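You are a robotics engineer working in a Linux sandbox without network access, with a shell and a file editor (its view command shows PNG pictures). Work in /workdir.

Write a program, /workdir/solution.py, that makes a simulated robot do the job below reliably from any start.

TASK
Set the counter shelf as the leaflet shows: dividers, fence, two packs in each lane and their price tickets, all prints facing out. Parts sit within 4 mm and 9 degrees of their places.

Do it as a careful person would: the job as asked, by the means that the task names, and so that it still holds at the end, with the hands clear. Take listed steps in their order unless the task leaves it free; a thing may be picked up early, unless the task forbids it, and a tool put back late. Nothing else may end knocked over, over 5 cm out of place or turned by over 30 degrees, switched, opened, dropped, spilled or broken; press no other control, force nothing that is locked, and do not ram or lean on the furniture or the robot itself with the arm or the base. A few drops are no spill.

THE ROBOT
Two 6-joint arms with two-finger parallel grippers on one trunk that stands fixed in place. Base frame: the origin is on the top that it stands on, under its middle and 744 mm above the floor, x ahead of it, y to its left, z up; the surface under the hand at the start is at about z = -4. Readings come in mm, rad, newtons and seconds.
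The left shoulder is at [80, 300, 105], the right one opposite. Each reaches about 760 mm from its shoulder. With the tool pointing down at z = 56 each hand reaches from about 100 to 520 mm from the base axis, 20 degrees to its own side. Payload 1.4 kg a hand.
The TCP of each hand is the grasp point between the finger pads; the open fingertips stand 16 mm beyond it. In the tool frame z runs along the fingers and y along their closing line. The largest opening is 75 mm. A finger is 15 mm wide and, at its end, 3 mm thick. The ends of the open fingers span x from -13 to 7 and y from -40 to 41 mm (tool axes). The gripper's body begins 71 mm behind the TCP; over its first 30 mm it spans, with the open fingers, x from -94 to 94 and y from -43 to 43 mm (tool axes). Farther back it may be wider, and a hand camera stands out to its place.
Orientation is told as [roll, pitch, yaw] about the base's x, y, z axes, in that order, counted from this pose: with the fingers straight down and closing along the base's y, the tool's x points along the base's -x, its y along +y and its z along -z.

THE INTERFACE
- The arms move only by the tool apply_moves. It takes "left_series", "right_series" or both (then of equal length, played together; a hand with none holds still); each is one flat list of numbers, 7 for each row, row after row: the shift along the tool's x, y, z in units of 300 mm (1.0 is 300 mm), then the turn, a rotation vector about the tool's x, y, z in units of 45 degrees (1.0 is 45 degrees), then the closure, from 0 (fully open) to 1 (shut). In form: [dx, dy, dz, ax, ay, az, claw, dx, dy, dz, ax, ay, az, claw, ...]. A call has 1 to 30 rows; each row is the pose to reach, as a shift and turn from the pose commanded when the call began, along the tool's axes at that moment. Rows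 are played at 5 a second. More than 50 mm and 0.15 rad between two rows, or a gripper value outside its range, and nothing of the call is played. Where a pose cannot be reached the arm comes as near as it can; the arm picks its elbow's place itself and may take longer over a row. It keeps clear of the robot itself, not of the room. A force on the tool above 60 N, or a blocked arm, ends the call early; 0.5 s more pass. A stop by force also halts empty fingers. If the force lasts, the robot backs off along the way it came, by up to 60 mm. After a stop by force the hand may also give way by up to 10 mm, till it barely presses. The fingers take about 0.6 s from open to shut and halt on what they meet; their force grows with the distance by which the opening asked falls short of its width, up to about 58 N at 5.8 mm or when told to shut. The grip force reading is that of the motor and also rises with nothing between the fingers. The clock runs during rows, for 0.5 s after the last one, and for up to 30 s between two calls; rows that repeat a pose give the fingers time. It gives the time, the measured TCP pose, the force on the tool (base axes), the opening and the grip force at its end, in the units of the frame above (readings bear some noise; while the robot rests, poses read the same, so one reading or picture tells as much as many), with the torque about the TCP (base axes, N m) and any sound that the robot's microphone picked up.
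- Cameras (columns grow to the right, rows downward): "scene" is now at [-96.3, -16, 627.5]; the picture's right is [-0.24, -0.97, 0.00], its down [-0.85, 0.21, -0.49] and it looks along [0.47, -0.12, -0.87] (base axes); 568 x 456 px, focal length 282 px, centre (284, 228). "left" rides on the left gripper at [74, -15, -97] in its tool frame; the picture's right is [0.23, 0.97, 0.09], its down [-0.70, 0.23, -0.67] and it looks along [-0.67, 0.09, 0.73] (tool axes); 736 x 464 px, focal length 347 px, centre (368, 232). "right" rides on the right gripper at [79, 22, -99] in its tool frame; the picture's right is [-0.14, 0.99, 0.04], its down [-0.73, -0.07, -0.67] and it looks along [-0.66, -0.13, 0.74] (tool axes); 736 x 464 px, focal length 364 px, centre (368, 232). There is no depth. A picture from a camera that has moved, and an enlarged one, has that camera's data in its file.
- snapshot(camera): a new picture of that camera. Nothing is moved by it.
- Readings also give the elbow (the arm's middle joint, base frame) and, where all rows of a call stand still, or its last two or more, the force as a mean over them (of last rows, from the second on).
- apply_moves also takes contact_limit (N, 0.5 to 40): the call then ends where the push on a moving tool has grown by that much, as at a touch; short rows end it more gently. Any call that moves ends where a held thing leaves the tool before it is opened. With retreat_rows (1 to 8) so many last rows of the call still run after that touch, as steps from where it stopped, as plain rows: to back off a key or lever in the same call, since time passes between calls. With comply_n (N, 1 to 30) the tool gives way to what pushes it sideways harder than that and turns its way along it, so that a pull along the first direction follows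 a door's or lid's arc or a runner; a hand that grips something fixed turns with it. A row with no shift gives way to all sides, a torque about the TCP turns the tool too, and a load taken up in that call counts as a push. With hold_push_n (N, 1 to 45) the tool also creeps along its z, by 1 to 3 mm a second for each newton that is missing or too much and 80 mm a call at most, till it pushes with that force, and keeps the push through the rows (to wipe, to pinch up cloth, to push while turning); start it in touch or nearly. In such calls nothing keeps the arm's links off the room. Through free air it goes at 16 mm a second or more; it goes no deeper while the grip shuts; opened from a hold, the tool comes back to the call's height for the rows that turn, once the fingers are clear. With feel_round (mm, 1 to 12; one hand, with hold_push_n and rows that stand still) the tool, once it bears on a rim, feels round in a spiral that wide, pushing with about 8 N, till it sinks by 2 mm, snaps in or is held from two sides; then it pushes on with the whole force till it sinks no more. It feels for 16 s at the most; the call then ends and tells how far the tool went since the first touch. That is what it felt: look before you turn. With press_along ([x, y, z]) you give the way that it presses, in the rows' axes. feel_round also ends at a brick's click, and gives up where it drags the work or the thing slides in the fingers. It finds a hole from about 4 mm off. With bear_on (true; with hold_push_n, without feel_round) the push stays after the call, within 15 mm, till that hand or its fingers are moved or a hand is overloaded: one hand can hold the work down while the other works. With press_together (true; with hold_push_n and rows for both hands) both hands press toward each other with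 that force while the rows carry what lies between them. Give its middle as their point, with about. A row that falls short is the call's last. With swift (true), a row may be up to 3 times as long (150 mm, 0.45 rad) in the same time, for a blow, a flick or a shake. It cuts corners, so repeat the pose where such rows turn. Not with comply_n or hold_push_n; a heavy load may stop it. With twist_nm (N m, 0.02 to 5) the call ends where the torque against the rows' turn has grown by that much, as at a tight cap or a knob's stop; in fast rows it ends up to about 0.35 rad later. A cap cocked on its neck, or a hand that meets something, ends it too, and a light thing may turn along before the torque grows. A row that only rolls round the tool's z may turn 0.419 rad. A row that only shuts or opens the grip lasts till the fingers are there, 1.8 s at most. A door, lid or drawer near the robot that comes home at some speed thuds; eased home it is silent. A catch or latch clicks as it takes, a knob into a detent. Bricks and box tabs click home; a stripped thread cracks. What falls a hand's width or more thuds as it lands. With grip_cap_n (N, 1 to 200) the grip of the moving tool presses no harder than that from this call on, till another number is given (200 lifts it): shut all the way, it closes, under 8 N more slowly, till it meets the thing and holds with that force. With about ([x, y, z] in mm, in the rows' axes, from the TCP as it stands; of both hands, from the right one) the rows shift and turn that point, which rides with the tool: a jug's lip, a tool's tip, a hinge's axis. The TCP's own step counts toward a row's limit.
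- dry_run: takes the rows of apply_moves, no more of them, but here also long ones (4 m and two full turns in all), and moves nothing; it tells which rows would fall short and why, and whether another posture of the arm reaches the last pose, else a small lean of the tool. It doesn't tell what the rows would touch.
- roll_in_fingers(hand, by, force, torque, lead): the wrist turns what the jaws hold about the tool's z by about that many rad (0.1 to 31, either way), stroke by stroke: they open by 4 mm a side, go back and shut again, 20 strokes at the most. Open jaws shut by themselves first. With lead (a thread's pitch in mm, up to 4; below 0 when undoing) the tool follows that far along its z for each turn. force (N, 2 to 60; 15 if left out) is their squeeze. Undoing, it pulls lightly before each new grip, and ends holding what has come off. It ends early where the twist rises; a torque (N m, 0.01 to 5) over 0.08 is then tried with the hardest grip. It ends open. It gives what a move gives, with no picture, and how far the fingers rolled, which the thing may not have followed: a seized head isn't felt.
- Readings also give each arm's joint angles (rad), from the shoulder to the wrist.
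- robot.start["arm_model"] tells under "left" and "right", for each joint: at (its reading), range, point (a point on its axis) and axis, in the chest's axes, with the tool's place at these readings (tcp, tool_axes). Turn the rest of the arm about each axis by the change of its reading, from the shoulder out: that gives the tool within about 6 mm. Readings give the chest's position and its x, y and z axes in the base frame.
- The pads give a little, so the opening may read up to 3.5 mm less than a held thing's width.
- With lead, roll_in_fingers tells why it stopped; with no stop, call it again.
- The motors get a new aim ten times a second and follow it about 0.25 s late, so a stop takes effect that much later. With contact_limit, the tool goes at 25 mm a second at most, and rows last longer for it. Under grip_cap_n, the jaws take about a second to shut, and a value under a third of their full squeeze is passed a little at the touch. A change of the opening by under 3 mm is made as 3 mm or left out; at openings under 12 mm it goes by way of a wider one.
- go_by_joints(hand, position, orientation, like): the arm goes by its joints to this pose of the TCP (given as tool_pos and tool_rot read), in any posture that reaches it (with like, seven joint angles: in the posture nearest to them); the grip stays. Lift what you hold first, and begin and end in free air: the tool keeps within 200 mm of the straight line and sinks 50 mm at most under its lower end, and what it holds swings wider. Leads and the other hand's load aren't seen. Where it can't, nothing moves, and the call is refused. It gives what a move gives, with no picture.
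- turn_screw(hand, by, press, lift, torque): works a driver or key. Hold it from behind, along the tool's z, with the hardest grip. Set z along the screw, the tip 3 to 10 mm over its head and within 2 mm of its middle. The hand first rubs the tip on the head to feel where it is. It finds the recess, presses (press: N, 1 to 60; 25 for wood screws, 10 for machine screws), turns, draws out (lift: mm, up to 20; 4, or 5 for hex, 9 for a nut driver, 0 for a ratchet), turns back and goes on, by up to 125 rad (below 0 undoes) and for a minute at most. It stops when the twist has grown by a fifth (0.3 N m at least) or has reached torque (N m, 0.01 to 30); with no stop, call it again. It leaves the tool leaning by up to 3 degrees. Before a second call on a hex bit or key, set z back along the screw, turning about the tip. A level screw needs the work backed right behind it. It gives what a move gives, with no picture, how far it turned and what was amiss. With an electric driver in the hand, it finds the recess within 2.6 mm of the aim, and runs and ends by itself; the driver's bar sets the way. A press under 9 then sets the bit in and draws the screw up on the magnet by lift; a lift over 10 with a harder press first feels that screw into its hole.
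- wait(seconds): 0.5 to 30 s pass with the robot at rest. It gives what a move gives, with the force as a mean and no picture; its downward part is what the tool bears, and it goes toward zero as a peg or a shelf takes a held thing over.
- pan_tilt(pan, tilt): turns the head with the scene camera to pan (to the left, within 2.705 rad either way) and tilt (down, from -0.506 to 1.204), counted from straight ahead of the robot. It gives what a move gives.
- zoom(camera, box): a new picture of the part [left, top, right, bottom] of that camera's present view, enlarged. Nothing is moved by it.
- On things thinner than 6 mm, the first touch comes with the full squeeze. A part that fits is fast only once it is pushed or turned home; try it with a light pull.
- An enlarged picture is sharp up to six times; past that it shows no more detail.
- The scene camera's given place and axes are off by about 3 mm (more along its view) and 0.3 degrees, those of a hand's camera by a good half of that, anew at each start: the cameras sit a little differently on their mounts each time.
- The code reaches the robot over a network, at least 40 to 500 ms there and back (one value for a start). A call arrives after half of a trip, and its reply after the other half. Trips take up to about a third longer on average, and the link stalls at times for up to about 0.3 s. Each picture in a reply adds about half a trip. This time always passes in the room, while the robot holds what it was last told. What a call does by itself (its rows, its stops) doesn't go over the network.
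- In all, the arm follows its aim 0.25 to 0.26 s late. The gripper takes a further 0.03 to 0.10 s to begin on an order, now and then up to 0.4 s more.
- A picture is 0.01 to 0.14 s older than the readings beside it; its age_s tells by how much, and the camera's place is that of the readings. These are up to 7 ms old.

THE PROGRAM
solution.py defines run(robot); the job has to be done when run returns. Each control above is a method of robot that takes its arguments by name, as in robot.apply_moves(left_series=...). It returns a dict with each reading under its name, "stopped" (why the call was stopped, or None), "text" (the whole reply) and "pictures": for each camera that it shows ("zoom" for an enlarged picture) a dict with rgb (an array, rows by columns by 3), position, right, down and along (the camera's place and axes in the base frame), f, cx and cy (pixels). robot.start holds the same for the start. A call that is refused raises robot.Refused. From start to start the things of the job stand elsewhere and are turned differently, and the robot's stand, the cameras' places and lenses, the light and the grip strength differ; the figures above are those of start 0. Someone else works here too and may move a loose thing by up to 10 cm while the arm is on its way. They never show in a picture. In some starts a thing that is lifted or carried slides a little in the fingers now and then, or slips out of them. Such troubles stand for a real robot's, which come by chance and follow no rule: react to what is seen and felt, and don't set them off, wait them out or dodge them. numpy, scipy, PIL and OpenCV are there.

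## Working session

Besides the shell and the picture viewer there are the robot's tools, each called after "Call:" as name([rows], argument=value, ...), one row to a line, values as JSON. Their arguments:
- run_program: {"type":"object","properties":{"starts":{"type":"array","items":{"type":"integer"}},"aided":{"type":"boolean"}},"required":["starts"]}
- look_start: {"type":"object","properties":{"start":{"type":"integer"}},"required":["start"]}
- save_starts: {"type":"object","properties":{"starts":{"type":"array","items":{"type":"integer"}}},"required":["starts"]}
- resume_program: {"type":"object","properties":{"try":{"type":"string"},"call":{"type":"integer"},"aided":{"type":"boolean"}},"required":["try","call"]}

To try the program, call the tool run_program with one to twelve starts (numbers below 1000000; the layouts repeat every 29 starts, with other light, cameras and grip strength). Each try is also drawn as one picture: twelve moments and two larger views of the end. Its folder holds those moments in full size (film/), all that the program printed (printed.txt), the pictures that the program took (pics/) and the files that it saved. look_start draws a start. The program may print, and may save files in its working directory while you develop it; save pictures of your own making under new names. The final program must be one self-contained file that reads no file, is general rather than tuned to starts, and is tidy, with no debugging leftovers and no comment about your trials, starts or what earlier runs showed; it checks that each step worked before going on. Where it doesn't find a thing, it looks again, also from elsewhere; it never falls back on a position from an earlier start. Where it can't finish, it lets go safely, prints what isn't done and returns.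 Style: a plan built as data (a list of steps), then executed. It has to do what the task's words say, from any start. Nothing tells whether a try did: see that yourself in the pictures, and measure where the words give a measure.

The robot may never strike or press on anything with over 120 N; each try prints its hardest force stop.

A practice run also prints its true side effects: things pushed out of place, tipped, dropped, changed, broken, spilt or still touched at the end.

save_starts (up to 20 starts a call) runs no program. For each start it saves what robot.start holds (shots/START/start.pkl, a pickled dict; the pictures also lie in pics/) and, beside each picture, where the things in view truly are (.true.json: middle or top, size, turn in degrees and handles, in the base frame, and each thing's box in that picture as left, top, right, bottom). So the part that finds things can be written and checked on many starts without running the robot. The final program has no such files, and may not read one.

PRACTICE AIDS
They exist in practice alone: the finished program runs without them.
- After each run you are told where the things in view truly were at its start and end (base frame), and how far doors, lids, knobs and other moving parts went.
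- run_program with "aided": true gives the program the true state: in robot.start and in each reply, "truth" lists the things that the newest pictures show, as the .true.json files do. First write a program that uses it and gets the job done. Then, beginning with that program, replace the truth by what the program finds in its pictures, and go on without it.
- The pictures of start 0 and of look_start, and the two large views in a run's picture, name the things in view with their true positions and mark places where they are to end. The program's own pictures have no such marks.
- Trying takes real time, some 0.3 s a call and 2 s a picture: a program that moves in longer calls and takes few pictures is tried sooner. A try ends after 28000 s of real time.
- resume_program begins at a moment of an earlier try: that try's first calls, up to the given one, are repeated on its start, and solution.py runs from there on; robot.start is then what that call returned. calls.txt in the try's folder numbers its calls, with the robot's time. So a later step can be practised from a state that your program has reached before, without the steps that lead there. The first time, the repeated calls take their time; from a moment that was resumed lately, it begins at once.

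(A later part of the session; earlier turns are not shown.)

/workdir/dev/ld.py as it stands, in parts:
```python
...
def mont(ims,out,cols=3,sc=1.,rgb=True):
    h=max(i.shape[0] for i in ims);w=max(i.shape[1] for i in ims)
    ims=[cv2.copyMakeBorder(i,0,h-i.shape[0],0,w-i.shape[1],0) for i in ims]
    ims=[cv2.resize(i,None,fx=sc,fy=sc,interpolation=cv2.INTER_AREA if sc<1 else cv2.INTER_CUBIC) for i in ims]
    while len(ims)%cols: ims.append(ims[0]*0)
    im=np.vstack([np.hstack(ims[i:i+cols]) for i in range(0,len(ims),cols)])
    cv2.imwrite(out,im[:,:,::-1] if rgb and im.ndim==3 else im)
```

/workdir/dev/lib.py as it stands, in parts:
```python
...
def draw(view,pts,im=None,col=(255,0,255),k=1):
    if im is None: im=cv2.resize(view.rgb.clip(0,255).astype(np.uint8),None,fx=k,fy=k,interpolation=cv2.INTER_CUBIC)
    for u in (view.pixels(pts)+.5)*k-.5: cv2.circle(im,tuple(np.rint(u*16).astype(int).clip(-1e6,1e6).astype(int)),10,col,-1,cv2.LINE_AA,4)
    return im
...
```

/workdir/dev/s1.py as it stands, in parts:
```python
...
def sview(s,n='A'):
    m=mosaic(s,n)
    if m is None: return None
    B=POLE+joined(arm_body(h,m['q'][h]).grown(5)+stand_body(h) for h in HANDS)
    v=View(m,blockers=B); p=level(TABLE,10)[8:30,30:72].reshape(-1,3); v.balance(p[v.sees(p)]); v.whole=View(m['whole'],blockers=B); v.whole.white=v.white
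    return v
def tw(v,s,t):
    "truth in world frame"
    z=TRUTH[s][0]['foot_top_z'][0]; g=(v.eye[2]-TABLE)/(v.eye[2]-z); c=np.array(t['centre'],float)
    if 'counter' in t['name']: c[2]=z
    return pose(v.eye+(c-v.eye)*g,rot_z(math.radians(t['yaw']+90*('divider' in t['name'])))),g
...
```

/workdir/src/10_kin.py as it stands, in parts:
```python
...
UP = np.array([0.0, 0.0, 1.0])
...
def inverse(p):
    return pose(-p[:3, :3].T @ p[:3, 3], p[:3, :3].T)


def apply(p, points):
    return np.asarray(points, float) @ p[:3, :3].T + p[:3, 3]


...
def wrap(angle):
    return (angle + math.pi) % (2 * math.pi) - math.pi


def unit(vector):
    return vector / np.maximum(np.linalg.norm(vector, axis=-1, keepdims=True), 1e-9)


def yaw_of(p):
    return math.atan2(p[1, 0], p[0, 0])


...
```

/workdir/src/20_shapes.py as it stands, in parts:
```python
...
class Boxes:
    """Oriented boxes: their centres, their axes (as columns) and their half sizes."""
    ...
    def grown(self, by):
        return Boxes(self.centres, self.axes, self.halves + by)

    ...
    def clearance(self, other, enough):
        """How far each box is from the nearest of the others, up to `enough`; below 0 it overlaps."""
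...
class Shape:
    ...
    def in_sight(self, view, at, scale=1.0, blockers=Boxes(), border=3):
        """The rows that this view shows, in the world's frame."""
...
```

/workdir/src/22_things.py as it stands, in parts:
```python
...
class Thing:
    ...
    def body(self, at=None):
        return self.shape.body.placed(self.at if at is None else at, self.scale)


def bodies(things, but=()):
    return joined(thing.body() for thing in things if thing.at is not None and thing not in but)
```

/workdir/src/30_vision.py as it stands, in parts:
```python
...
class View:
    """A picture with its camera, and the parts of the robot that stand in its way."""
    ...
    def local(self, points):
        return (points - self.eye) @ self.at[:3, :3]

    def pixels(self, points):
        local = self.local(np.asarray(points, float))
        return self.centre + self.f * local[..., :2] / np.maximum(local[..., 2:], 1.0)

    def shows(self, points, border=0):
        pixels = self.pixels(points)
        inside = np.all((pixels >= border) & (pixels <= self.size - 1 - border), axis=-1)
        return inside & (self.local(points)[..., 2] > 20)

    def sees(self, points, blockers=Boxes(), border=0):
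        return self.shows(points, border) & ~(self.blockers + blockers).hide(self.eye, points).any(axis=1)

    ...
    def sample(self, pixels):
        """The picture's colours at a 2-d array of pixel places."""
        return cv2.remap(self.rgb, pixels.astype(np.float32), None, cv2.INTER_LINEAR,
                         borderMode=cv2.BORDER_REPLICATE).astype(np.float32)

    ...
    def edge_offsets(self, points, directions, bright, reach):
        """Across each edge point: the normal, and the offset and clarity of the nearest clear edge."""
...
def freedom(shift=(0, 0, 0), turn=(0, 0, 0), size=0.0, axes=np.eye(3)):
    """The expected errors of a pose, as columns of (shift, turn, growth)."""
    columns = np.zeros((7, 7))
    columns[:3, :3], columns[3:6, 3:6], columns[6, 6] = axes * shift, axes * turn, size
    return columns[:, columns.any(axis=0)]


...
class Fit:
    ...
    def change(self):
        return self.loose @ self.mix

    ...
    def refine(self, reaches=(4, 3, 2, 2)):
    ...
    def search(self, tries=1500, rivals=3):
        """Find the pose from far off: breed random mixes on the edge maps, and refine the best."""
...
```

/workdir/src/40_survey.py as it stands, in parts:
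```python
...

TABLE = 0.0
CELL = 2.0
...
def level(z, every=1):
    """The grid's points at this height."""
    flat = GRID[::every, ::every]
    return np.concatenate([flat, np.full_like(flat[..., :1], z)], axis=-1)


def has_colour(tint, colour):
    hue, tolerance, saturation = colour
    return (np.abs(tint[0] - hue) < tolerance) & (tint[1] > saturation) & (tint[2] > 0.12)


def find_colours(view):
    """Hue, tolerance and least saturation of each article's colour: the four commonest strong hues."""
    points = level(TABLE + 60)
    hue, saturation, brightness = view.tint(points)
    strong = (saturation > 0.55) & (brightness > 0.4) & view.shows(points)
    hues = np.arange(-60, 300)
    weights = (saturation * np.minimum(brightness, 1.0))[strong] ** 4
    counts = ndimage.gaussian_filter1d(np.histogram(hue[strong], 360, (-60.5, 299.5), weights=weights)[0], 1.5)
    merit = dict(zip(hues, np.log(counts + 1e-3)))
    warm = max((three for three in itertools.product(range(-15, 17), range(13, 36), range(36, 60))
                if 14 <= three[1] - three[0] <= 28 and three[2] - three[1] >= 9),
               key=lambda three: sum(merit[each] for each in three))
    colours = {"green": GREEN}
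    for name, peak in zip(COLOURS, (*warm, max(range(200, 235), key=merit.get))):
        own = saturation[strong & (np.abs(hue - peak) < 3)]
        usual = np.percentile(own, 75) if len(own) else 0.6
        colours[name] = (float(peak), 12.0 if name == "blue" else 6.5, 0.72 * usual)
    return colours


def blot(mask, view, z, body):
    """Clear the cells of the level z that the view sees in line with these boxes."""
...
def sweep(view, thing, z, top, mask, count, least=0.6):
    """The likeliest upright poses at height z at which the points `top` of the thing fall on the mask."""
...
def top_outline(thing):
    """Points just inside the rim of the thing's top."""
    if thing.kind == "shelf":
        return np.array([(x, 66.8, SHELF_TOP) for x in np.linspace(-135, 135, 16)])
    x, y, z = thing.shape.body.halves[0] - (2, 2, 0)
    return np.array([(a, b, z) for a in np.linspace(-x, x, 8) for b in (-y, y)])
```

```bash
cd /workdir && python - <<'E'
s=open('/workdir/src/40_survey.py').read()
s=s.replace("TABLE = 0.0","TABLE = -4.0").replace("range(-15, 17), range(13, 36), range(36, 60)","range(-16, 21), range(12, 38), range(35, 60)")
s+='''

def painted_points(thing):
    """Points near the rims of a part's faces, where no print hides its colour."""
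    half = thing.shape.body.halves[0]
    points = []
    for corner in SIGNS * half:
        for along, normal in itertools.permutations(range(3), 2):
            start = corner - 2 * np.sign(corner) * (np.arange(3) != normal)
            points += [start * (1 - share * np.eye(3)[along]) for share in (0.1, 0.35, 0.6, 0.85)]
    points = np.unique(np.round(points, 3), axis=0)
    return points if thing.kind == "pack" else points[points[:, 2] > half[2] - 4]


def paint(view, thing, at, colours, blockers, slack=1.0):
    """Which share of the part, were it at this pose, shows its colour; None if too little is in sight."""
    points = apply(at, painted_points(thing) * thing.scale)
    points = points[view.sees(points, blockers + thing.body(at).grown(-0.1))]
    if len(points) < 8:
        return None
    if thing.kind == "divider":
        _, saturation, brightness = view.tint(points)
        return float(np.mean((saturation < 0.22 * slack) & (brightness > 0.45)))
    hue, tolerance, saturation = colours[thing.colour or "green"]
    return float(has_colour(view.tint(points), (hue, tolerance * slack, saturation / slack ** 0.5)).mean())


def candidates(view, thing, foot, colours, known, count=8):
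    """Upright poses of a part that stands at this height, each with its merit, the best first."""
    z = foot + 2 * thing.half[2]
    points = level(z)
    tint = view.tint(points)
    if thing.kind == "divider":
        mask = (tint[1] < 0.2) & (tint[2] > 0.75) & (tint[2] > ndimage.minimum_filter(tint[2], 5) + 0.12)
    else:
        mask = has_colour(tint, colours[thing.colour or "green"])
    alike = [other for other in known
             if thing.kind != "pack" and other.kind != thing.kind and (other.colour == thing.colour or other.kind == "leaflet")]
    mask = blot(mask & view.shows(points), view, z, bodies(alike).grown(1.5) if thing.kind in ("ticket", "divider") else Boxes())
    if thing.kind != "pack":
        mask = ndimage.binary_dilation(mask)
    blockers, out = bodies(known), []
    for at in sweep(view, thing, foot + thing.half[2], top_outline(thing), mask, count):
        fit = Fit([view], thing.shape, at, thing.scale, freedom((2.5, 2.5, 0), (0, 0, 2 / thing.half[0])),
                  blockers=blockers).refine((3, 2, 2))
        if thing.body(fit.at).clearance(blockers, 1)[0] > -3:
            out.append((fit.support * (paint(view, thing, fit.at, colours, blockers) or 0.0), fit.at, fit.support, fit.seen))
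    return sorted(out, key=lambda each: -each[0])
'''
open('/workdir/src/40_survey.py','w').write(s)
E
cat > dev/s2.py <<'E'
from s1 import *
NM={'tape':'red','crayon':'yellow','chalk':'blue','glue':'orange'}
def tthings(v,s):
    out=[]
    for t in TRUTH[s]:
        n=t['name'].split(); T,g=tw(v,s,t); k=TRUTH[s][0]['size'][0]/285.6*g
        kind,col=('pack',NM[n[0]]) if n[0] in NM else ('ticket',n[0]) if n[-1]=='ticket' else (n[-1],None)
        out.append(Thing(kind,col,T,k))
    return out
if __name__=='__main__':
  for s in map(int,sys.argv[1:]):
    v=sview(s); C=find_colours(v); TT=tthings(v,s); sh=TT[0]
    f=Fit([v],sh.shape,sh.at,sh.scale,freedom((5,5,0),(0,0,.02),.01)).search(); D=f.at@inverse(sh.at)
    for t in TT: t.at=D@t.at; t.scale=f.scale
    o=f'{s} '; t0=time.time()
    for kind,col in [('pack',c) for c in COLOURS]+[('ticket',c) for c in COLOURS]+[('divider',None),('fence',None),('sign',None)]:
        known=[t for t in TT if t.kind=='shelf' or (t.kind=='pack' and (kind,col)!=(t.kind,t.colour))]
        c=candidates(v,Thing(kind,col,scale=f.scale),TABLE+RACK_FLOOR*f.scale*(kind!='pack'),C,known,12 if kind=='divider' else 8)
        tr=[t for t in TT if (t.kind,t.colour)==(kind,col)]
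        ok=lambda e,t:np.linalg.norm((e[1]-t.at)[:2,3])<8 and abs(wrap(2*(yaw_of(e[1])-yaw_of(t.at))))<.2
        o+=f"{kind[0]}{(col or '')[:1]} "+','.join('%d'%(100*max([e[0] for e in c if ok(e,t)]+[0])) for t in tr)+'/%d  '%(100*max([e[0] for e in c if not any(ok(e,t) for t in tr)]+[0]))
    print(o,round(time.time()-t0))
E
(python dev/s2.py $(seq 0 14) > /tmp/a.txt &  python dev/s2.py $(seq 15 28) > /tmp/b.txt; wait); cat /tmp/a.txt /tmp/b.txt
```

```text
0 pr 34,43/33  po 40,53/30  py 48,58/31  pb 29,47/23  tr 54/35  to 0/65  ty 0/67  tb 0/39  d 0,0,0/77  f 41/12  s 0/40   5
1 pr 50,51/24  po 27,42/34  py 54,60/36  pb 58,50/27  tr 44/30  to /28  ty 55/25  tb 82/17  d 0,0,0/78  f 35/14  s /32   6
2 pr 63,66/31  po 64,59/24  py 57,63/36  pb 57,61/33  tr 63/24  to /50  ty 65/54  tb 81/27  d 0,92,0/66  f 26/23  s /46   5
3 pr 64,57/25  po 66,51/32  py 0,66/33  pb 64,60/32  tr 63/42  to /63  ty 43/42  tb 34/17  d 0,94,94/61  f 40/9  s /25   6
4 pr 60,45/42  po 56,38/33  py 55,48/30  pb 45,56/24  tr 42/23  to 73/40  ty 64/23  tb 68/36  d 0,0,0/72  f 36/7  s /25   4
5 pr 50,41/27  po 88,58/36  py 73,61/36  pb 42,0/24  tr 32/16  to 44/36  ty 68/38  tb 52/30  d 0,0,0/67  f 40/21  s /83   4
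6 pr 37,57/29  po 0,57/21  py 66,0/29  pb 59,53/29  tr 78/38  to /58  ty 79/53  tb 63/37  d 0,0,0/77  f 28/13  s /24   6
7 pr 0,63/33  po 66,56/29  py 59,50/37  pb 57,54/37  tr 61/29  to 71/35  ty 37/16  tb 65/41  d 0,95,0/68  f 34/25  s /31   5
8 pr 54,74/38  po 68,35/27  py 62,58/38  pb 51,64/30  tr 0/19  to /43  ty 0/35  tb 69/33  d 0,0,0/93  f 31/10  s /41   5
9 pr 66,47/24  po 84,56/25  py 73,58/36  pb 58,47/34  tr 55/14  to /70  ty 64/36  tb 49/25  d 0,0,0/76  f 33/14  s /33   6
10 pr 61,52/26  po 48,56/40  py 49,54/35  pb 46,41/32  tr 42/32  to 56/28  ty 86/47  tb 83/31  d 0,0,0/88  f 3/17  s /29   6
11 pr 74,0/35  po 60,70/23  py 83,55/64  pb 72,66/32  tr 0/8  to 0/19  ty 83/30  tb 80/47  d 88,0,86/62  f 19/15  s /24   5
12 pr 82,71/51  po 62,70/34  py 64,64/31  pb 64,54/29  tr 61/29  to /52  ty 78/25  tb 47/24  d 0,0,0/69  f 26/18  s 0/37   4
13 pr 52,57/24  po 65,60/26  py 23,56/38  pb 49,33/31  tr 69/28  to 74/39  ty 75/45  tb 41/31  d 0,90,94/66  f 33/13  s /16   4
14 pr 0,0/7  po 56,64/35  py 50,58/34  pb 0,0/4  tr 0/29  to 0/46  ty 0/43  tb 0/26  d 0,94,0/67  f 0/12  s /34   5
15 pr 50,60/40  po 44,52/23  py 40,56/29  pb 59,49/26  tr 47/18  to /65  ty 82/43  tb 71/34  d 0,0,0/74  f 40/22  s /42   6
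16 pr 53,68/28  po 56,58/36  py 58,62/32  pb 45,41/34  tr 45/19  to /55  ty 56/34  tb 42/30  d 0,0,0/74  f 27/25  s /26   5
17 pr 55,63/28  po 50,63/38  py 76,51/58  pb 59,0/22  tr 17/46  to 40/36  ty 81/43  tb 35/27  d 0,88,0/66  f 27/14  s /38   4
18 pr 54,60/45  po 84,84/60  py 62,73/64  pb 49,53/31  tr 48/19  to 70/34  ty 71/31  tb 62/27  d 0,0,0/79  f 34/22  s /26   4
19 pr 70,48/34  po 0,60/33  py 55,58/38  pb 41,61/29  tr 42/25  to /63  ty 0/11  tb 45/23  d 80,0,0/66  f 23/22  s /16   4
20 pr 64,48/24  po 56,81/23  py 65,59/39  pb 53,55/25  tr 0/22  to /69  ty 77/33  tb 86/34  d 0,0,0/78  f 33/18  s /41   4
21 pr 68,70/42  po 62,68/24  py 62,80/33  pb 62,65/46  tr 58/37  to 73/38  ty 77/37  tb 49/25  d 0,0,80/71  f 39/13  s 32/18   6
22 pr 75,70/40  po 95,85/60  py 44,75/38  pb 58,46/35  tr 0/0  to 0/60  ty 5/25  tb 74/36  d 0,0,0/95  f 32/35  s /40   7
23 pr 74,56/28  po 71,69/31  py 61,66/27  pb 0,67/34  tr 58/24  to 72/40  ty 89/33  tb 49/32  d 0,0,0/88  f 22/14  s /37   7
24 pr 68,63/34  po 87,58/28  py 67,70/47  pb 0,51/27  tr 0/20  to /12  ty 0/12  tb 48/26  d 0,0,0/70  f 40/44  s /30   5
25 pr 64,55/32  po 49,47/37  py 74,60/35  pb 57,49/20  tr 0/24  to /48  ty 79/60  tb 26/17  d 0,89,0/72  f 16/14  s /25   6
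26 pr 50,53/20  po 50,56/32  py 53,48/29  pb 57,49/25  tr 69/36  to /79  ty 74/38  tb 42/24  d 0,0,0/87  f 21/17  s /24   5
27 pr 56,52/30  po 46,55/41  py 51,63/29  pb 58,48/30  tr 0/12  to /24  ty 87/31  tb 38/19  d 0,0,0/76  f 30/14  s /25   6
28 pr 63,62/39  po 63,53/36  py 56,73/49  pb 52,58/25  tr 84/41  to /83  ty 91/25  tb 40/25  d 0,0,0/90  f 42/14  s /27   5
```

```bash
cd /workdir && cat > dev/s3.py <<'E'
from s2 import *
def cropv(v,p,r,n=330):
    u=v.pixels(np.array(p,float)); k=v.f/v.local(np.array(p,float))[2]; z=n/(2*r*k)
    g=np.stack(np.meshgrid(np.arange(n),np.arange(n)),-1); w=View(dict(rgb=v.sample((g-n/2)/z+u),f=v.f*z,cx=0,cy=0),v.at,v.blockers); w.centre=(v.centre-u)*z+n/2; return w
def showfit(v,th,at,B=Boxes(),r=70,im=None,w=None):
    w=w or cropv(v,at[:3,3],r); im=w.rgb.copy() if im is None else im
    R=th.shape.in_sight(v,at,th.scale,B)
    if len(R):
        _,o,c=v.edge_offsets(R[:,:3],R[:,3:6],R[:,6:9],2); g=c*np.exp(-(o/1.2)**2)>.4
        draw(w,R[g,:3],im,(0,255,0)); draw(w,R[~g,:3],im)
    return im
if __name__=='__main__':
  ims=[]
  for s,kind,col,i in [(8,'divider',None,0),(22,'divider',None,1),(22,'ticket','red',0),(24,'ticket','yellow',0),(8,'ticket','yellow',0),(10,'fence',None,0),(22,'fence',None,0),(1,'pack','orange',0),(13,'pack','yellow',0),(0,'pack','blue',0)]:
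    v=sview(s); C=find_colours(v); TT=tthings(v,s); sh=TT[0]
    f=Fit([v],sh.shape,sh.at,sh.scale,freedom((5,5,0),(0,0,.02),.01)).search(); D=f.at@inverse(sh.at)
    for t in TT: t.at=D@t.at; t.scale=f.scale
    t=[t for t in TT if (t.kind,t.colour)==(kind,col)][i]
    c=candidates(v,t,TABLE+RACK_FLOOR*f.scale*(kind!='pack'),C,[sh],12)
    e=min(c,key=lambda e:np.linalg.norm((e[1]-t.at)[:2,3])); print(s,t,(e[1]-t.at)[:3,3],e[0],e[2:],paint(v,t,t.at,C,Boxes()))
    ims.append(showfit(v,t,e[1] if np.linalg.norm((e[1]-t.at)[:2,3])<20 else t.at,r=t.half.max()*1.1+15))
  mont(ims,'v/a.png',5)
E
python dev/s3.py
```

```text
8 divider [ 334.88 -377.     -0.84] 0.7439108125951964 (0.7439108125951964, 123) 1.0
22 divider [ 270.37 -402.26    0.55] 0.794597088932137 (0.794597088932137, 123) 0.8947368421052632
22 red ticket [248.32 492.9   -0.15] 0.6023190284119446 (0.6424736303060743, 108) 0.0
24 yellow ticket [ 227.9  -190.25    0.38] 0.11933307958308545 (0.525065550165576, 102) 0.0
8 yellow ticket [-2.53  0.74 -0.46] 0.23557472803919344 (0.6478305021077819, 102) 0.18181818181818182
10 fence [-4.98 -1.12  0.17] 0.03374427806733123 (0.7423741174812871, 372) 0.5
22 fence [-3.55  1.66 -0.15] 0.3237965687965618 (0.7195479306590262, 356) 0.7
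1 orange pack [-0.88 -0.62  0.38] 0.2765674255875538 (0.5418463848245952, 216) 0.5833333333333334
13 yellow pack [-1.91  1.9  -0.4 ] 0.23822008882574144 (0.48657720270789745, 222) 0.6875
0 blue pack [-1.41 -2.54  0.47] 0.29135418063120744 (0.5708163538897125, 210) 0.5625
```

View /workdir/v/a.png

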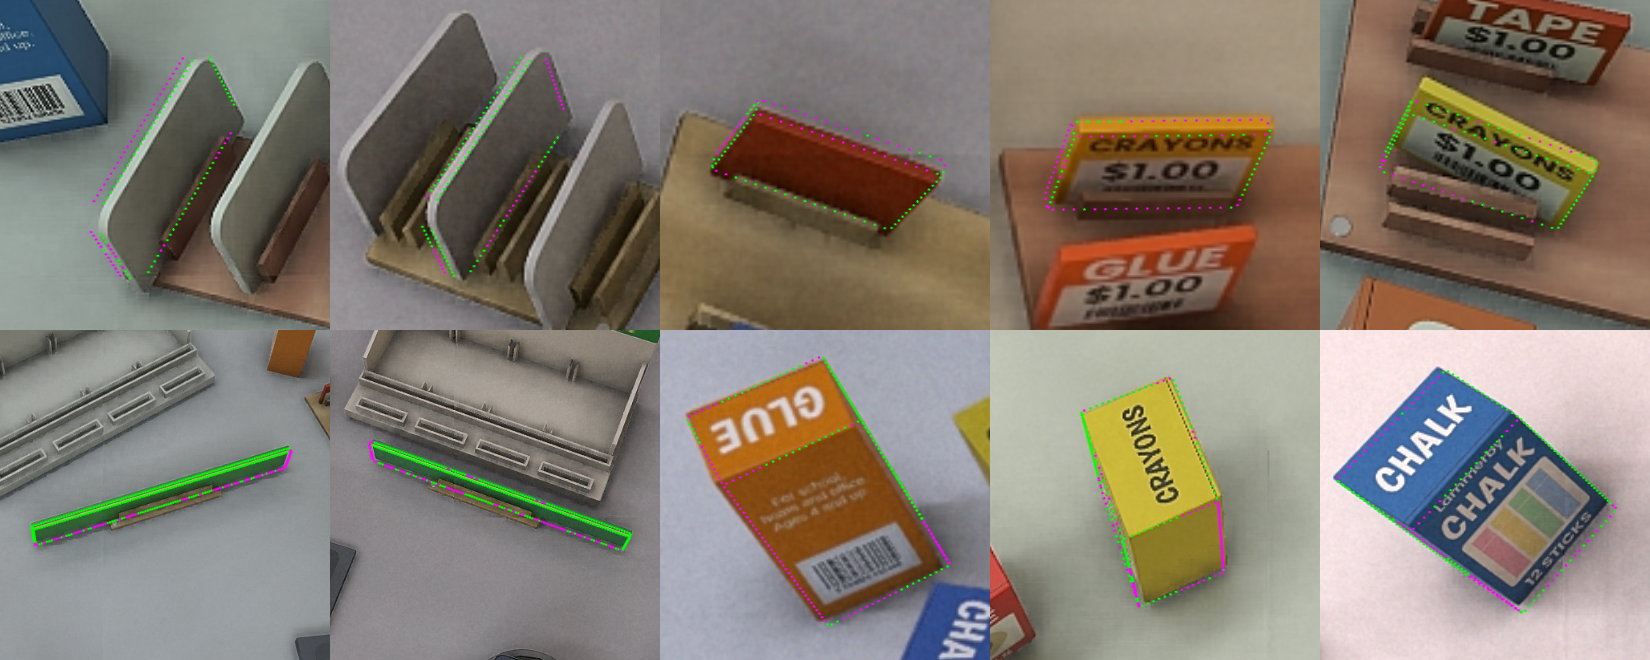

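```bash
cd /workdir && cat > dev/s4.py <<'E'
from s3 import *
from scipy.optimize import minimize
def setup(s,n='A'):
    v=sview(s,n); C=find_colours(v); TT=tthings(v,s); sh=TT[0]
    f=Fit([v],sh.shape,sh.at,sh.scale,freedom((5,5,0),(.006,.006,.02),.01)).search(); D=f.at@inverse(sh.at)
    g=f.scale/sh.scale; o=sh.at[:3,3].copy()
    for t in TT: t.at[:3,3]=o+(t.at[:3,3]-o)*g; t.at=D@t.at; t.scale=f.scale
    return v,C,TT,f
if __name__=='__main__':
  ims=[]; Z={}
  for s in range(29):
    v,C,TT,f=setup(s); o=f'{s} tilt {f.change[3:5]*1000} '
    for t in TT[1:]:
        if t.kind=='fence' and s%2==0: ims.append(cropv(v,t.at[:3,3],60,160).rgb)
        B=bodies(TT,[t])
        g=Fit([v],t.shape,t.at,t.scale,freedom((1.5,1.5,1),(0,0,.015)),blockers=B).refine((3,3,2))
        if t.kind=='ticket':
            P=apply(g.at,top_outline(t)*t.scale)
            if v.sees(P,B).all(): h=np.median(v.tint(P),axis=1); o+=f'{t.colour[0]} {h[0]:.0f}({C[t.colour][0]:.0f}) s{h[1]:.2f} v{h[2]:.1f}  '
        R=t.shape.in_sight(v,g.at,t.scale,B)
        if len(R)<50: continue
        a,off,c=v.edge_offsets(R[:,:3],R[:,3:6],R[:,6:9],3); L=apply(inverse(g.at),R[:,:3]); a=a@g.at[:3,:3]
        J=np.column_stack([a,np.einsum('ni,ni->n',a,np.cross(UP,L))]); S=a*L/t.half/2; w=c[:,None]**.5
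        Q=np.column_stack([S,off])*w; Q-=J*w@np.linalg.solve((J*w).T@(J*w)+np.diag([0,0,10,0]),(J*w).T@Q); Z.setdefault(str(t) if t.kind=='pack' else t.kind,[]).append(Q)
    print(o)
  for k,Q in Z.items(): Q=np.vstack(Q); print(k,np.linalg.lstsq(Q[:,:3],Q[:,3])[0])
  mont(ims,'v/a.png',8)
E
python dev/s4.py
```

```text
0 tilt [-2.51 -3.48] o 26(25) s0.78 v1.0  r 5(2) s0.74 v0.8  
1 tilt [ 0.21 -1.24] r 4(12) s0.67 v0.8  y 47(52) s0.77 v1.0  b 218(221) s0.60 v0.7  
2 tilt [ 0.12 -5.24] r -8(-7) s0.73 v0.9  y 40(43) s0.72 v1.1  b 214(212) s0.01 v0.9  
3 tilt [-1.32  0.04] r -6(-8) s0.69 v0.7  y 41(46) s0.69 v1.0  b 213(215) s0.58 v0.6  
4 tilt [ 1.4  -5.28] r 1(4) s0.70 v0.8  y 45(48) s0.74 v1.0  b 215(216) s0.65 v0.7  o 22(25) s0.74 v1.0  
5 tilt [6.83 0.26] r 1(10) s0.71 v1.0  y 46(42) s0.80 v1.3  b 216(213) s0.62 v0.9  o 23(28) s0.78 v1.2  
6 tilt [ 2.21 -0.86] r 11(11) s0.74 v1.0  y 52(46) s0.71 v1.3  b 222(217) s0.58 v0.9  
7 tilt [-2.51 -1.98] r -5(-6) s0.72 v0.8  y 43(48) s0.76 v1.1  b 213(217) s0.64 v0.7  o 20(19) s0.75 v1.0  
8 tilt [-0.84 -1.78] r 11(-5) s0.72 v1.1  y 51(43) s0.70 v1.4  b 220(213) s0.57 v1.0  
9 tilt [ 1.4  -0.25] r 5(8) s0.72 v1.1  y 46(40) s0.71 v1.4  b 219(211) s0.59 v1.0  
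10 tilt [-2.25 -1.75] r 11(9) s0.70 v0.9  y 51(46) s0.65 v1.3  b 222(215) s0.54 v0.9  o 30(28) s0.75 v1.2  
11 tilt [-1.98 -0.34] r -2(14) s0.74 v1.0  y 44(45) s0.83 v1.2  b 215(214) s0.65 v0.8  o 21(31) s0.78 v1.2  
12 tilt [-0.88 -0.59] r 1(2) s0.70 v0.8  y 45(48) s0.73 v1.1  b 215(218) s0.59 v0.7  
13 tilt [-4.92 -1.9 ] y 47(51) s0.73 v1.1  b 219(221) s0.58 v0.8  o 25(25) s0.72 v1.0  r 9(4) s0.78 v0.9  
14 tilt [-0.77  0.82] 
15 tilt [ 0.68 -1.66] r 6(10) s0.67 v0.7  y 49(43) s0.67 v0.9  b 215(211) s0.55 v0.6  
16 tilt [-4.76 -1.38] r 9(16) s0.81 v1.0  y 49(49) s0.93 v1.2  b 219(220) s0.64 v0.9  
17 tilt [-3. -1.] r 3(10) s0.73 v0.8  y 45(44) s0.77 v1.0  b 216(213) s0.59 v0.6  o 24(29) s0.80 v1.0  
18 tilt [ 0.83 -0.6 ] r 4(7) s0.66 v1.0  y 47(44) s0.70 v1.2  b 219(215) s0.57 v0.9  o 23(27) s0.67 v1.2  
19 tilt [-2.27  1.51] r -5(-9) s0.73 v0.9  y 42(50) s0.75 v1.2  b 213(220) s0.62 v0.7  
20 tilt [-0.03  0.64] r 9(-3) s0.83 v1.0  y 50(49) s0.88 v1.2  b 220(218) s0.67 v0.9  
21 tilt [-0.8  -0.62] b 217(215) s0.57 v0.8  o 27(28) s0.74 v1.0  r 8(9) s0.73 v0.9  y 49(47) s0.72 v1.1  
22 tilt [ 0.71 -1.99] r 28(-3) s0.03 v0.9  y 41(43) s0.47 v0.4  b 40(213) s0.41 v0.7  o 39(21) s0.02 v0.9  
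23 tilt [-1.37 -1.03] r 11(7) s0.83 v1.0  y 51(53) s0.84 v1.3  b 221(222) s0.65 v1.0  o 29(27) s0.87 v1.2  
24 tilt [-0.41 -0.89] r -8(6) s0.78 v0.9  y 41(49) s0.83 v1.2  b 214(219) s0.68 v0.8  
25 tilt [0.86 2.64] r -5(8) s0.73 v0.8  y 42(44) s0.72 v1.0  b 214(212) s0.55 v0.6  
26 tilt [-0.14  0.28] r 9(13) s0.79 v1.0  y 50(49) s0.80 v1.1  b 220(218) s0.63 v0.9  
27 tilt [ 5.72 -1.87] r 12(-6) s0.81 v1.0  y 53(53) s0.83 v1.1  b 219(218) s0.62 v0.9  
28 tilt [-0.11  1.62] r -1(4) s0.68 v0.8  y 44(46) s0.71 v1.1  b 213(215) s0.57 v0.7  
divider [-0.47 -0.2  -0.14]
fence [-0.09 -0.2  -0.71]
red pack [-0.27 -0.23 -0.72]
yellow pack [-0.43 -0.26 -0.56]
blue pack [-0.36 -0.08 -0.6 ]
orange pack [-0.26 -0.18 -0.75]
ticket [-0.29 -0.21 -0.8 ]
sign [-1.46 -0.12  1.11]
```

View /workdir/v/a.png

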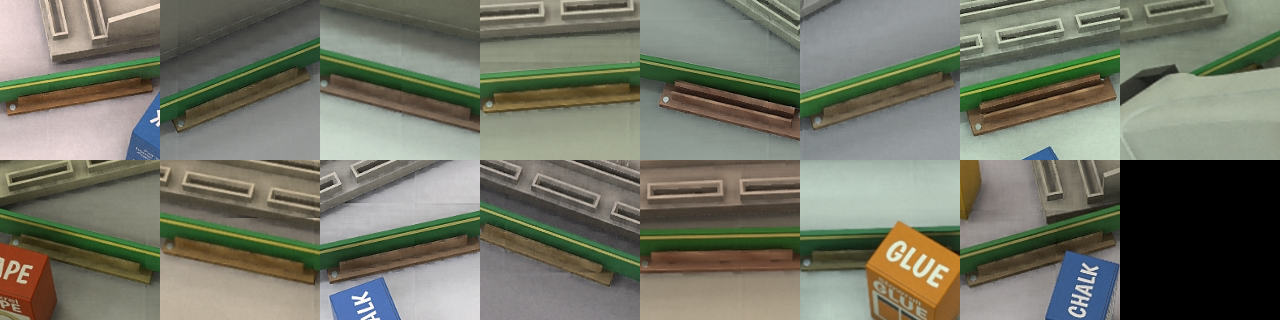

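```bash
cd /workdir && cat > dev/s5.py <<'E'
from s4 import *
for s in (0,1,2,4,5,13,22,28):
    v,C,TT,f=setup(s); o=f'{s} '
    for t in TT[1:]:
        if t.kind!='pack': continue
        B=bodies(TT,[t])
        g=Fit([v],t.shape,t.at,t.scale,freedom((1.5,1.5,1),(0,0,.015),.03),blockers=B).refine((5,4,3,3,3))
        o+=f'{t.colour[0]} {100*g.change[6]:.1f}% {g.support:.2f} {paint(v,t,g.at,C,B) or 0:.2f}| '
    print(o)
print([t['size'] for t in TRUTH[1]])
E
python dev/s5.py
```

```text
0 r -1.0% 0.93 0.75| r -1.0% 0.88 0.57| y -0.9% 0.90 0.72| y -1.4% 0.87 0.82| b 1.2% 0.65 0.58| b -0.5% 0.88 0.65| o -0.8% 0.90 0.64| o -1.1% 0.88 0.89| 
1 r -0.9% 0.89 0.66| r -1.2% 0.86 0.68| y -1.0% 0.87 0.80| y -0.5% 0.93 0.69| b -1.0% 0.93 0.69| b -1.1% 0.89 0.66| o -0.7% 0.91 0.65| o -1.1% 0.91 0.80| 
2 r -1.2% 0.95 0.81| r -0.9% 0.94 0.77| y -0.7% 0.91 0.74| y -0.8% 0.94 0.80| b -0.9% 0.93 0.88| b -0.5% 0.89 0.75| o -0.8% 0.95 0.77| o -0.6% 0.94 0.82| 
4 r -0.8% 0.91 0.69| r -0.7% 0.94 0.57| y -1.2% 0.89 0.74| y -1.1% 0.84 0.69| b -1.1% 0.90 0.66| b -0.4% 0.91 0.64| o -0.5% 0.92 0.70| o -0.7% 0.94 0.78| 
5 r -0.6% 0.94 0.68| r -0.8% 0.91 0.55| y -0.4% 0.88 0.81| y -0.8% 0.94 0.83| b -0.7% 0.89 0.68| b -0.2% 0.89 0.74| o -0.9% 0.95 1.00| o -0.4% 0.92 0.78| 
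13 r -0.7% 0.95 0.58| r -0.9% 0.93 0.67| y -0.5% 0.87 0.60| y -1.2% 0.92 0.76| b -1.3% 0.96 0.80| b -0.9% 0.92 0.78| o -0.9% 0.94 0.78| o -1.0% 0.90 0.79| 
22 r -1.4% 0.96 0.86| r -1.1% 0.94 0.82| y -1.0% 0.88 0.59| y -0.7% 0.45 0.74| b -0.5% 0.47 0.50| b -0.4% 0.73 0.59| o -1.1% 0.98 1.00| o -0.7% 0.94 0.92| 
28 r -1.3% 0.96 0.75| r -0.9% 0.95 0.70| y -1.3% 0.92 0.75| y -1.2% 0.94 0.87| b -0.4% 0.91 0.58| b -1.2% 0.93 0.69| o -0.8% 0.89 0.78| o -0.7% 0.86 0.70| 
[[294.0, 142.0, 132.0], [4.0, 86.0, 47.0], [4.0, 86.0, 47.0], [4.0, 86.0, 47.0], [278.0, 4.0, 35.0], [54.0, 39.0, 80.0], [54.0, 39.0, 80.0], [47.0, 4.0, 35.0], [54.0, 39.0, 97.0], [54.0, 39.0, 97.0], [47.0, 4.0, 35.0], [54.0, 39.0, 89.0], [54.0, 39.0, 89.0], [47.0, 4.0, 35.0], [54.0, 39.0, 93.0], [54.0, 39.0, 93.0]]
```

```bash
cd /workdir && cat > dev/s5.py <<'E'
from s4 import *
for s in (0,4,13):
    v,C,TT,f=setup(s); o=f'{s} '
    for t in TT[1:]:
        if t.kind!='pack': continue
        B=bodies(TT,[t])
        g=Fit([v],t.shape,t.at,t.scale,freedom((1.5,1.5,1),(0,0,.015),.03),blockers=B).refine((5,4,3,3,3))
        L=painted_points(t); P=apply(g.at,L*t.scale); k=v.sees(P,B+t.body(g.at).grown(-.1)); h=v.tint(P); top=L[:,2]==L[:,2].max()
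        if s==0 or t.colour=='red': print(s,t,np.array(C[t.colour]),np.median(h[:,k&top],axis=1),np.percentile(h[:,k&~top],[10,90],axis=1).T.ravel())
E
python dev/s5.py
```

```text
0 red pack [2.   6.5  0.55] [2.14 0.76 0.88] [1.38 4.73 0.35 0.78 0.38 0.74]
0 red pack [2.   6.5  0.55] [-1.34  0.62  1.03] [-1.93 16.77  0.11  0.68  0.49  0.92]
0 yellow pack [46.   6.5  0.6] [45.84  0.82  1.08] [41.23 44.94  0.26  0.77  0.67  0.93]
0 yellow pack [46.   6.5  0.6] [45.34  0.83  1.03] [40.76 45.    0.53  0.85  0.55  0.83]
0 blue pack [213.    12.     0.47] [212.4    0.66   0.86] [208.4  216.35   0.13   0.63   0.41   0.79]
0 blue pack [213.    12.     0.47] [213.     0.65   0.82] [211.72 215.22   0.16   0.62   0.54   0.7 ]
0 orange pack [25.    6.5   0.59] [25.66  0.81  1.15] [15.57 23.57  0.18  0.84  0.54  1.01]
0 orange pack [25.    6.5   0.59] [24.76  0.87  1.02] [19.06 23.3   0.56  0.84  0.56  0.86]
4 red pack [4.   6.5  0.53] [4.11 0.72 1.02] [2.9  5.15 0.2  0.76 0.39 1.1 ]
4 red pack [4.   6.5  0.53] [2.51 0.59 1.13] [1.03 4.88 0.17 0.76 0.63 1.11]
13 red pack [4.   6.5  0.57] [0.97 0.62 1.13] [1.92 6.19 0.3  0.73 0.43 0.96]
13 red pack [4.   6.5  0.57] [4.14 0.79 1.01] [1.03 4.89 0.18 0.83 0.41 0.95]
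```

```bash
cd /workdir && cat > dev/s5.py <<'E'
from s4 import *
best={}
for s in range(0,29,1):
    if s in(14,22): continue
    v,C,TT,f=setup(s)
    for t in TT[1:]:
        if t.kind not in('pack','ticket'): continue
        B=bodies(TT,[t])
        e=unit(apply(inverse(t.at),v.eye)); side=np.sign(e[1]); q=abs(e[1])*v.f/v.local(t.at[:3,3])[2]
        if q<best.get((t.kind,t.colour,side),(0,))[0]: continue
        g=Fit([v],t.shape,t.at,t.scale,freedom((1.5,1.5,1),(0,0,.015),.01),blockers=B).refine((5,4,3,3,3))
        X,Z=np.meshgrid(np.linspace(1,-1,100)*side,np.linspace(1,-1,200)); P=apply(g.at,np.stack([X,0*X+side,Z],-1)*t.half)
        if v.sees(P[::9,::9].reshape(-1,3),B).all() and g.support>.6: best[t.kind,t.colour,side]=(q,v.sample(v.pixels(P)).astype(np.uint8))
mont([best[k][1] for k in sorted(best)],'v/a.png',16)
E
python dev/s5.py
```

```text
(no output)
```

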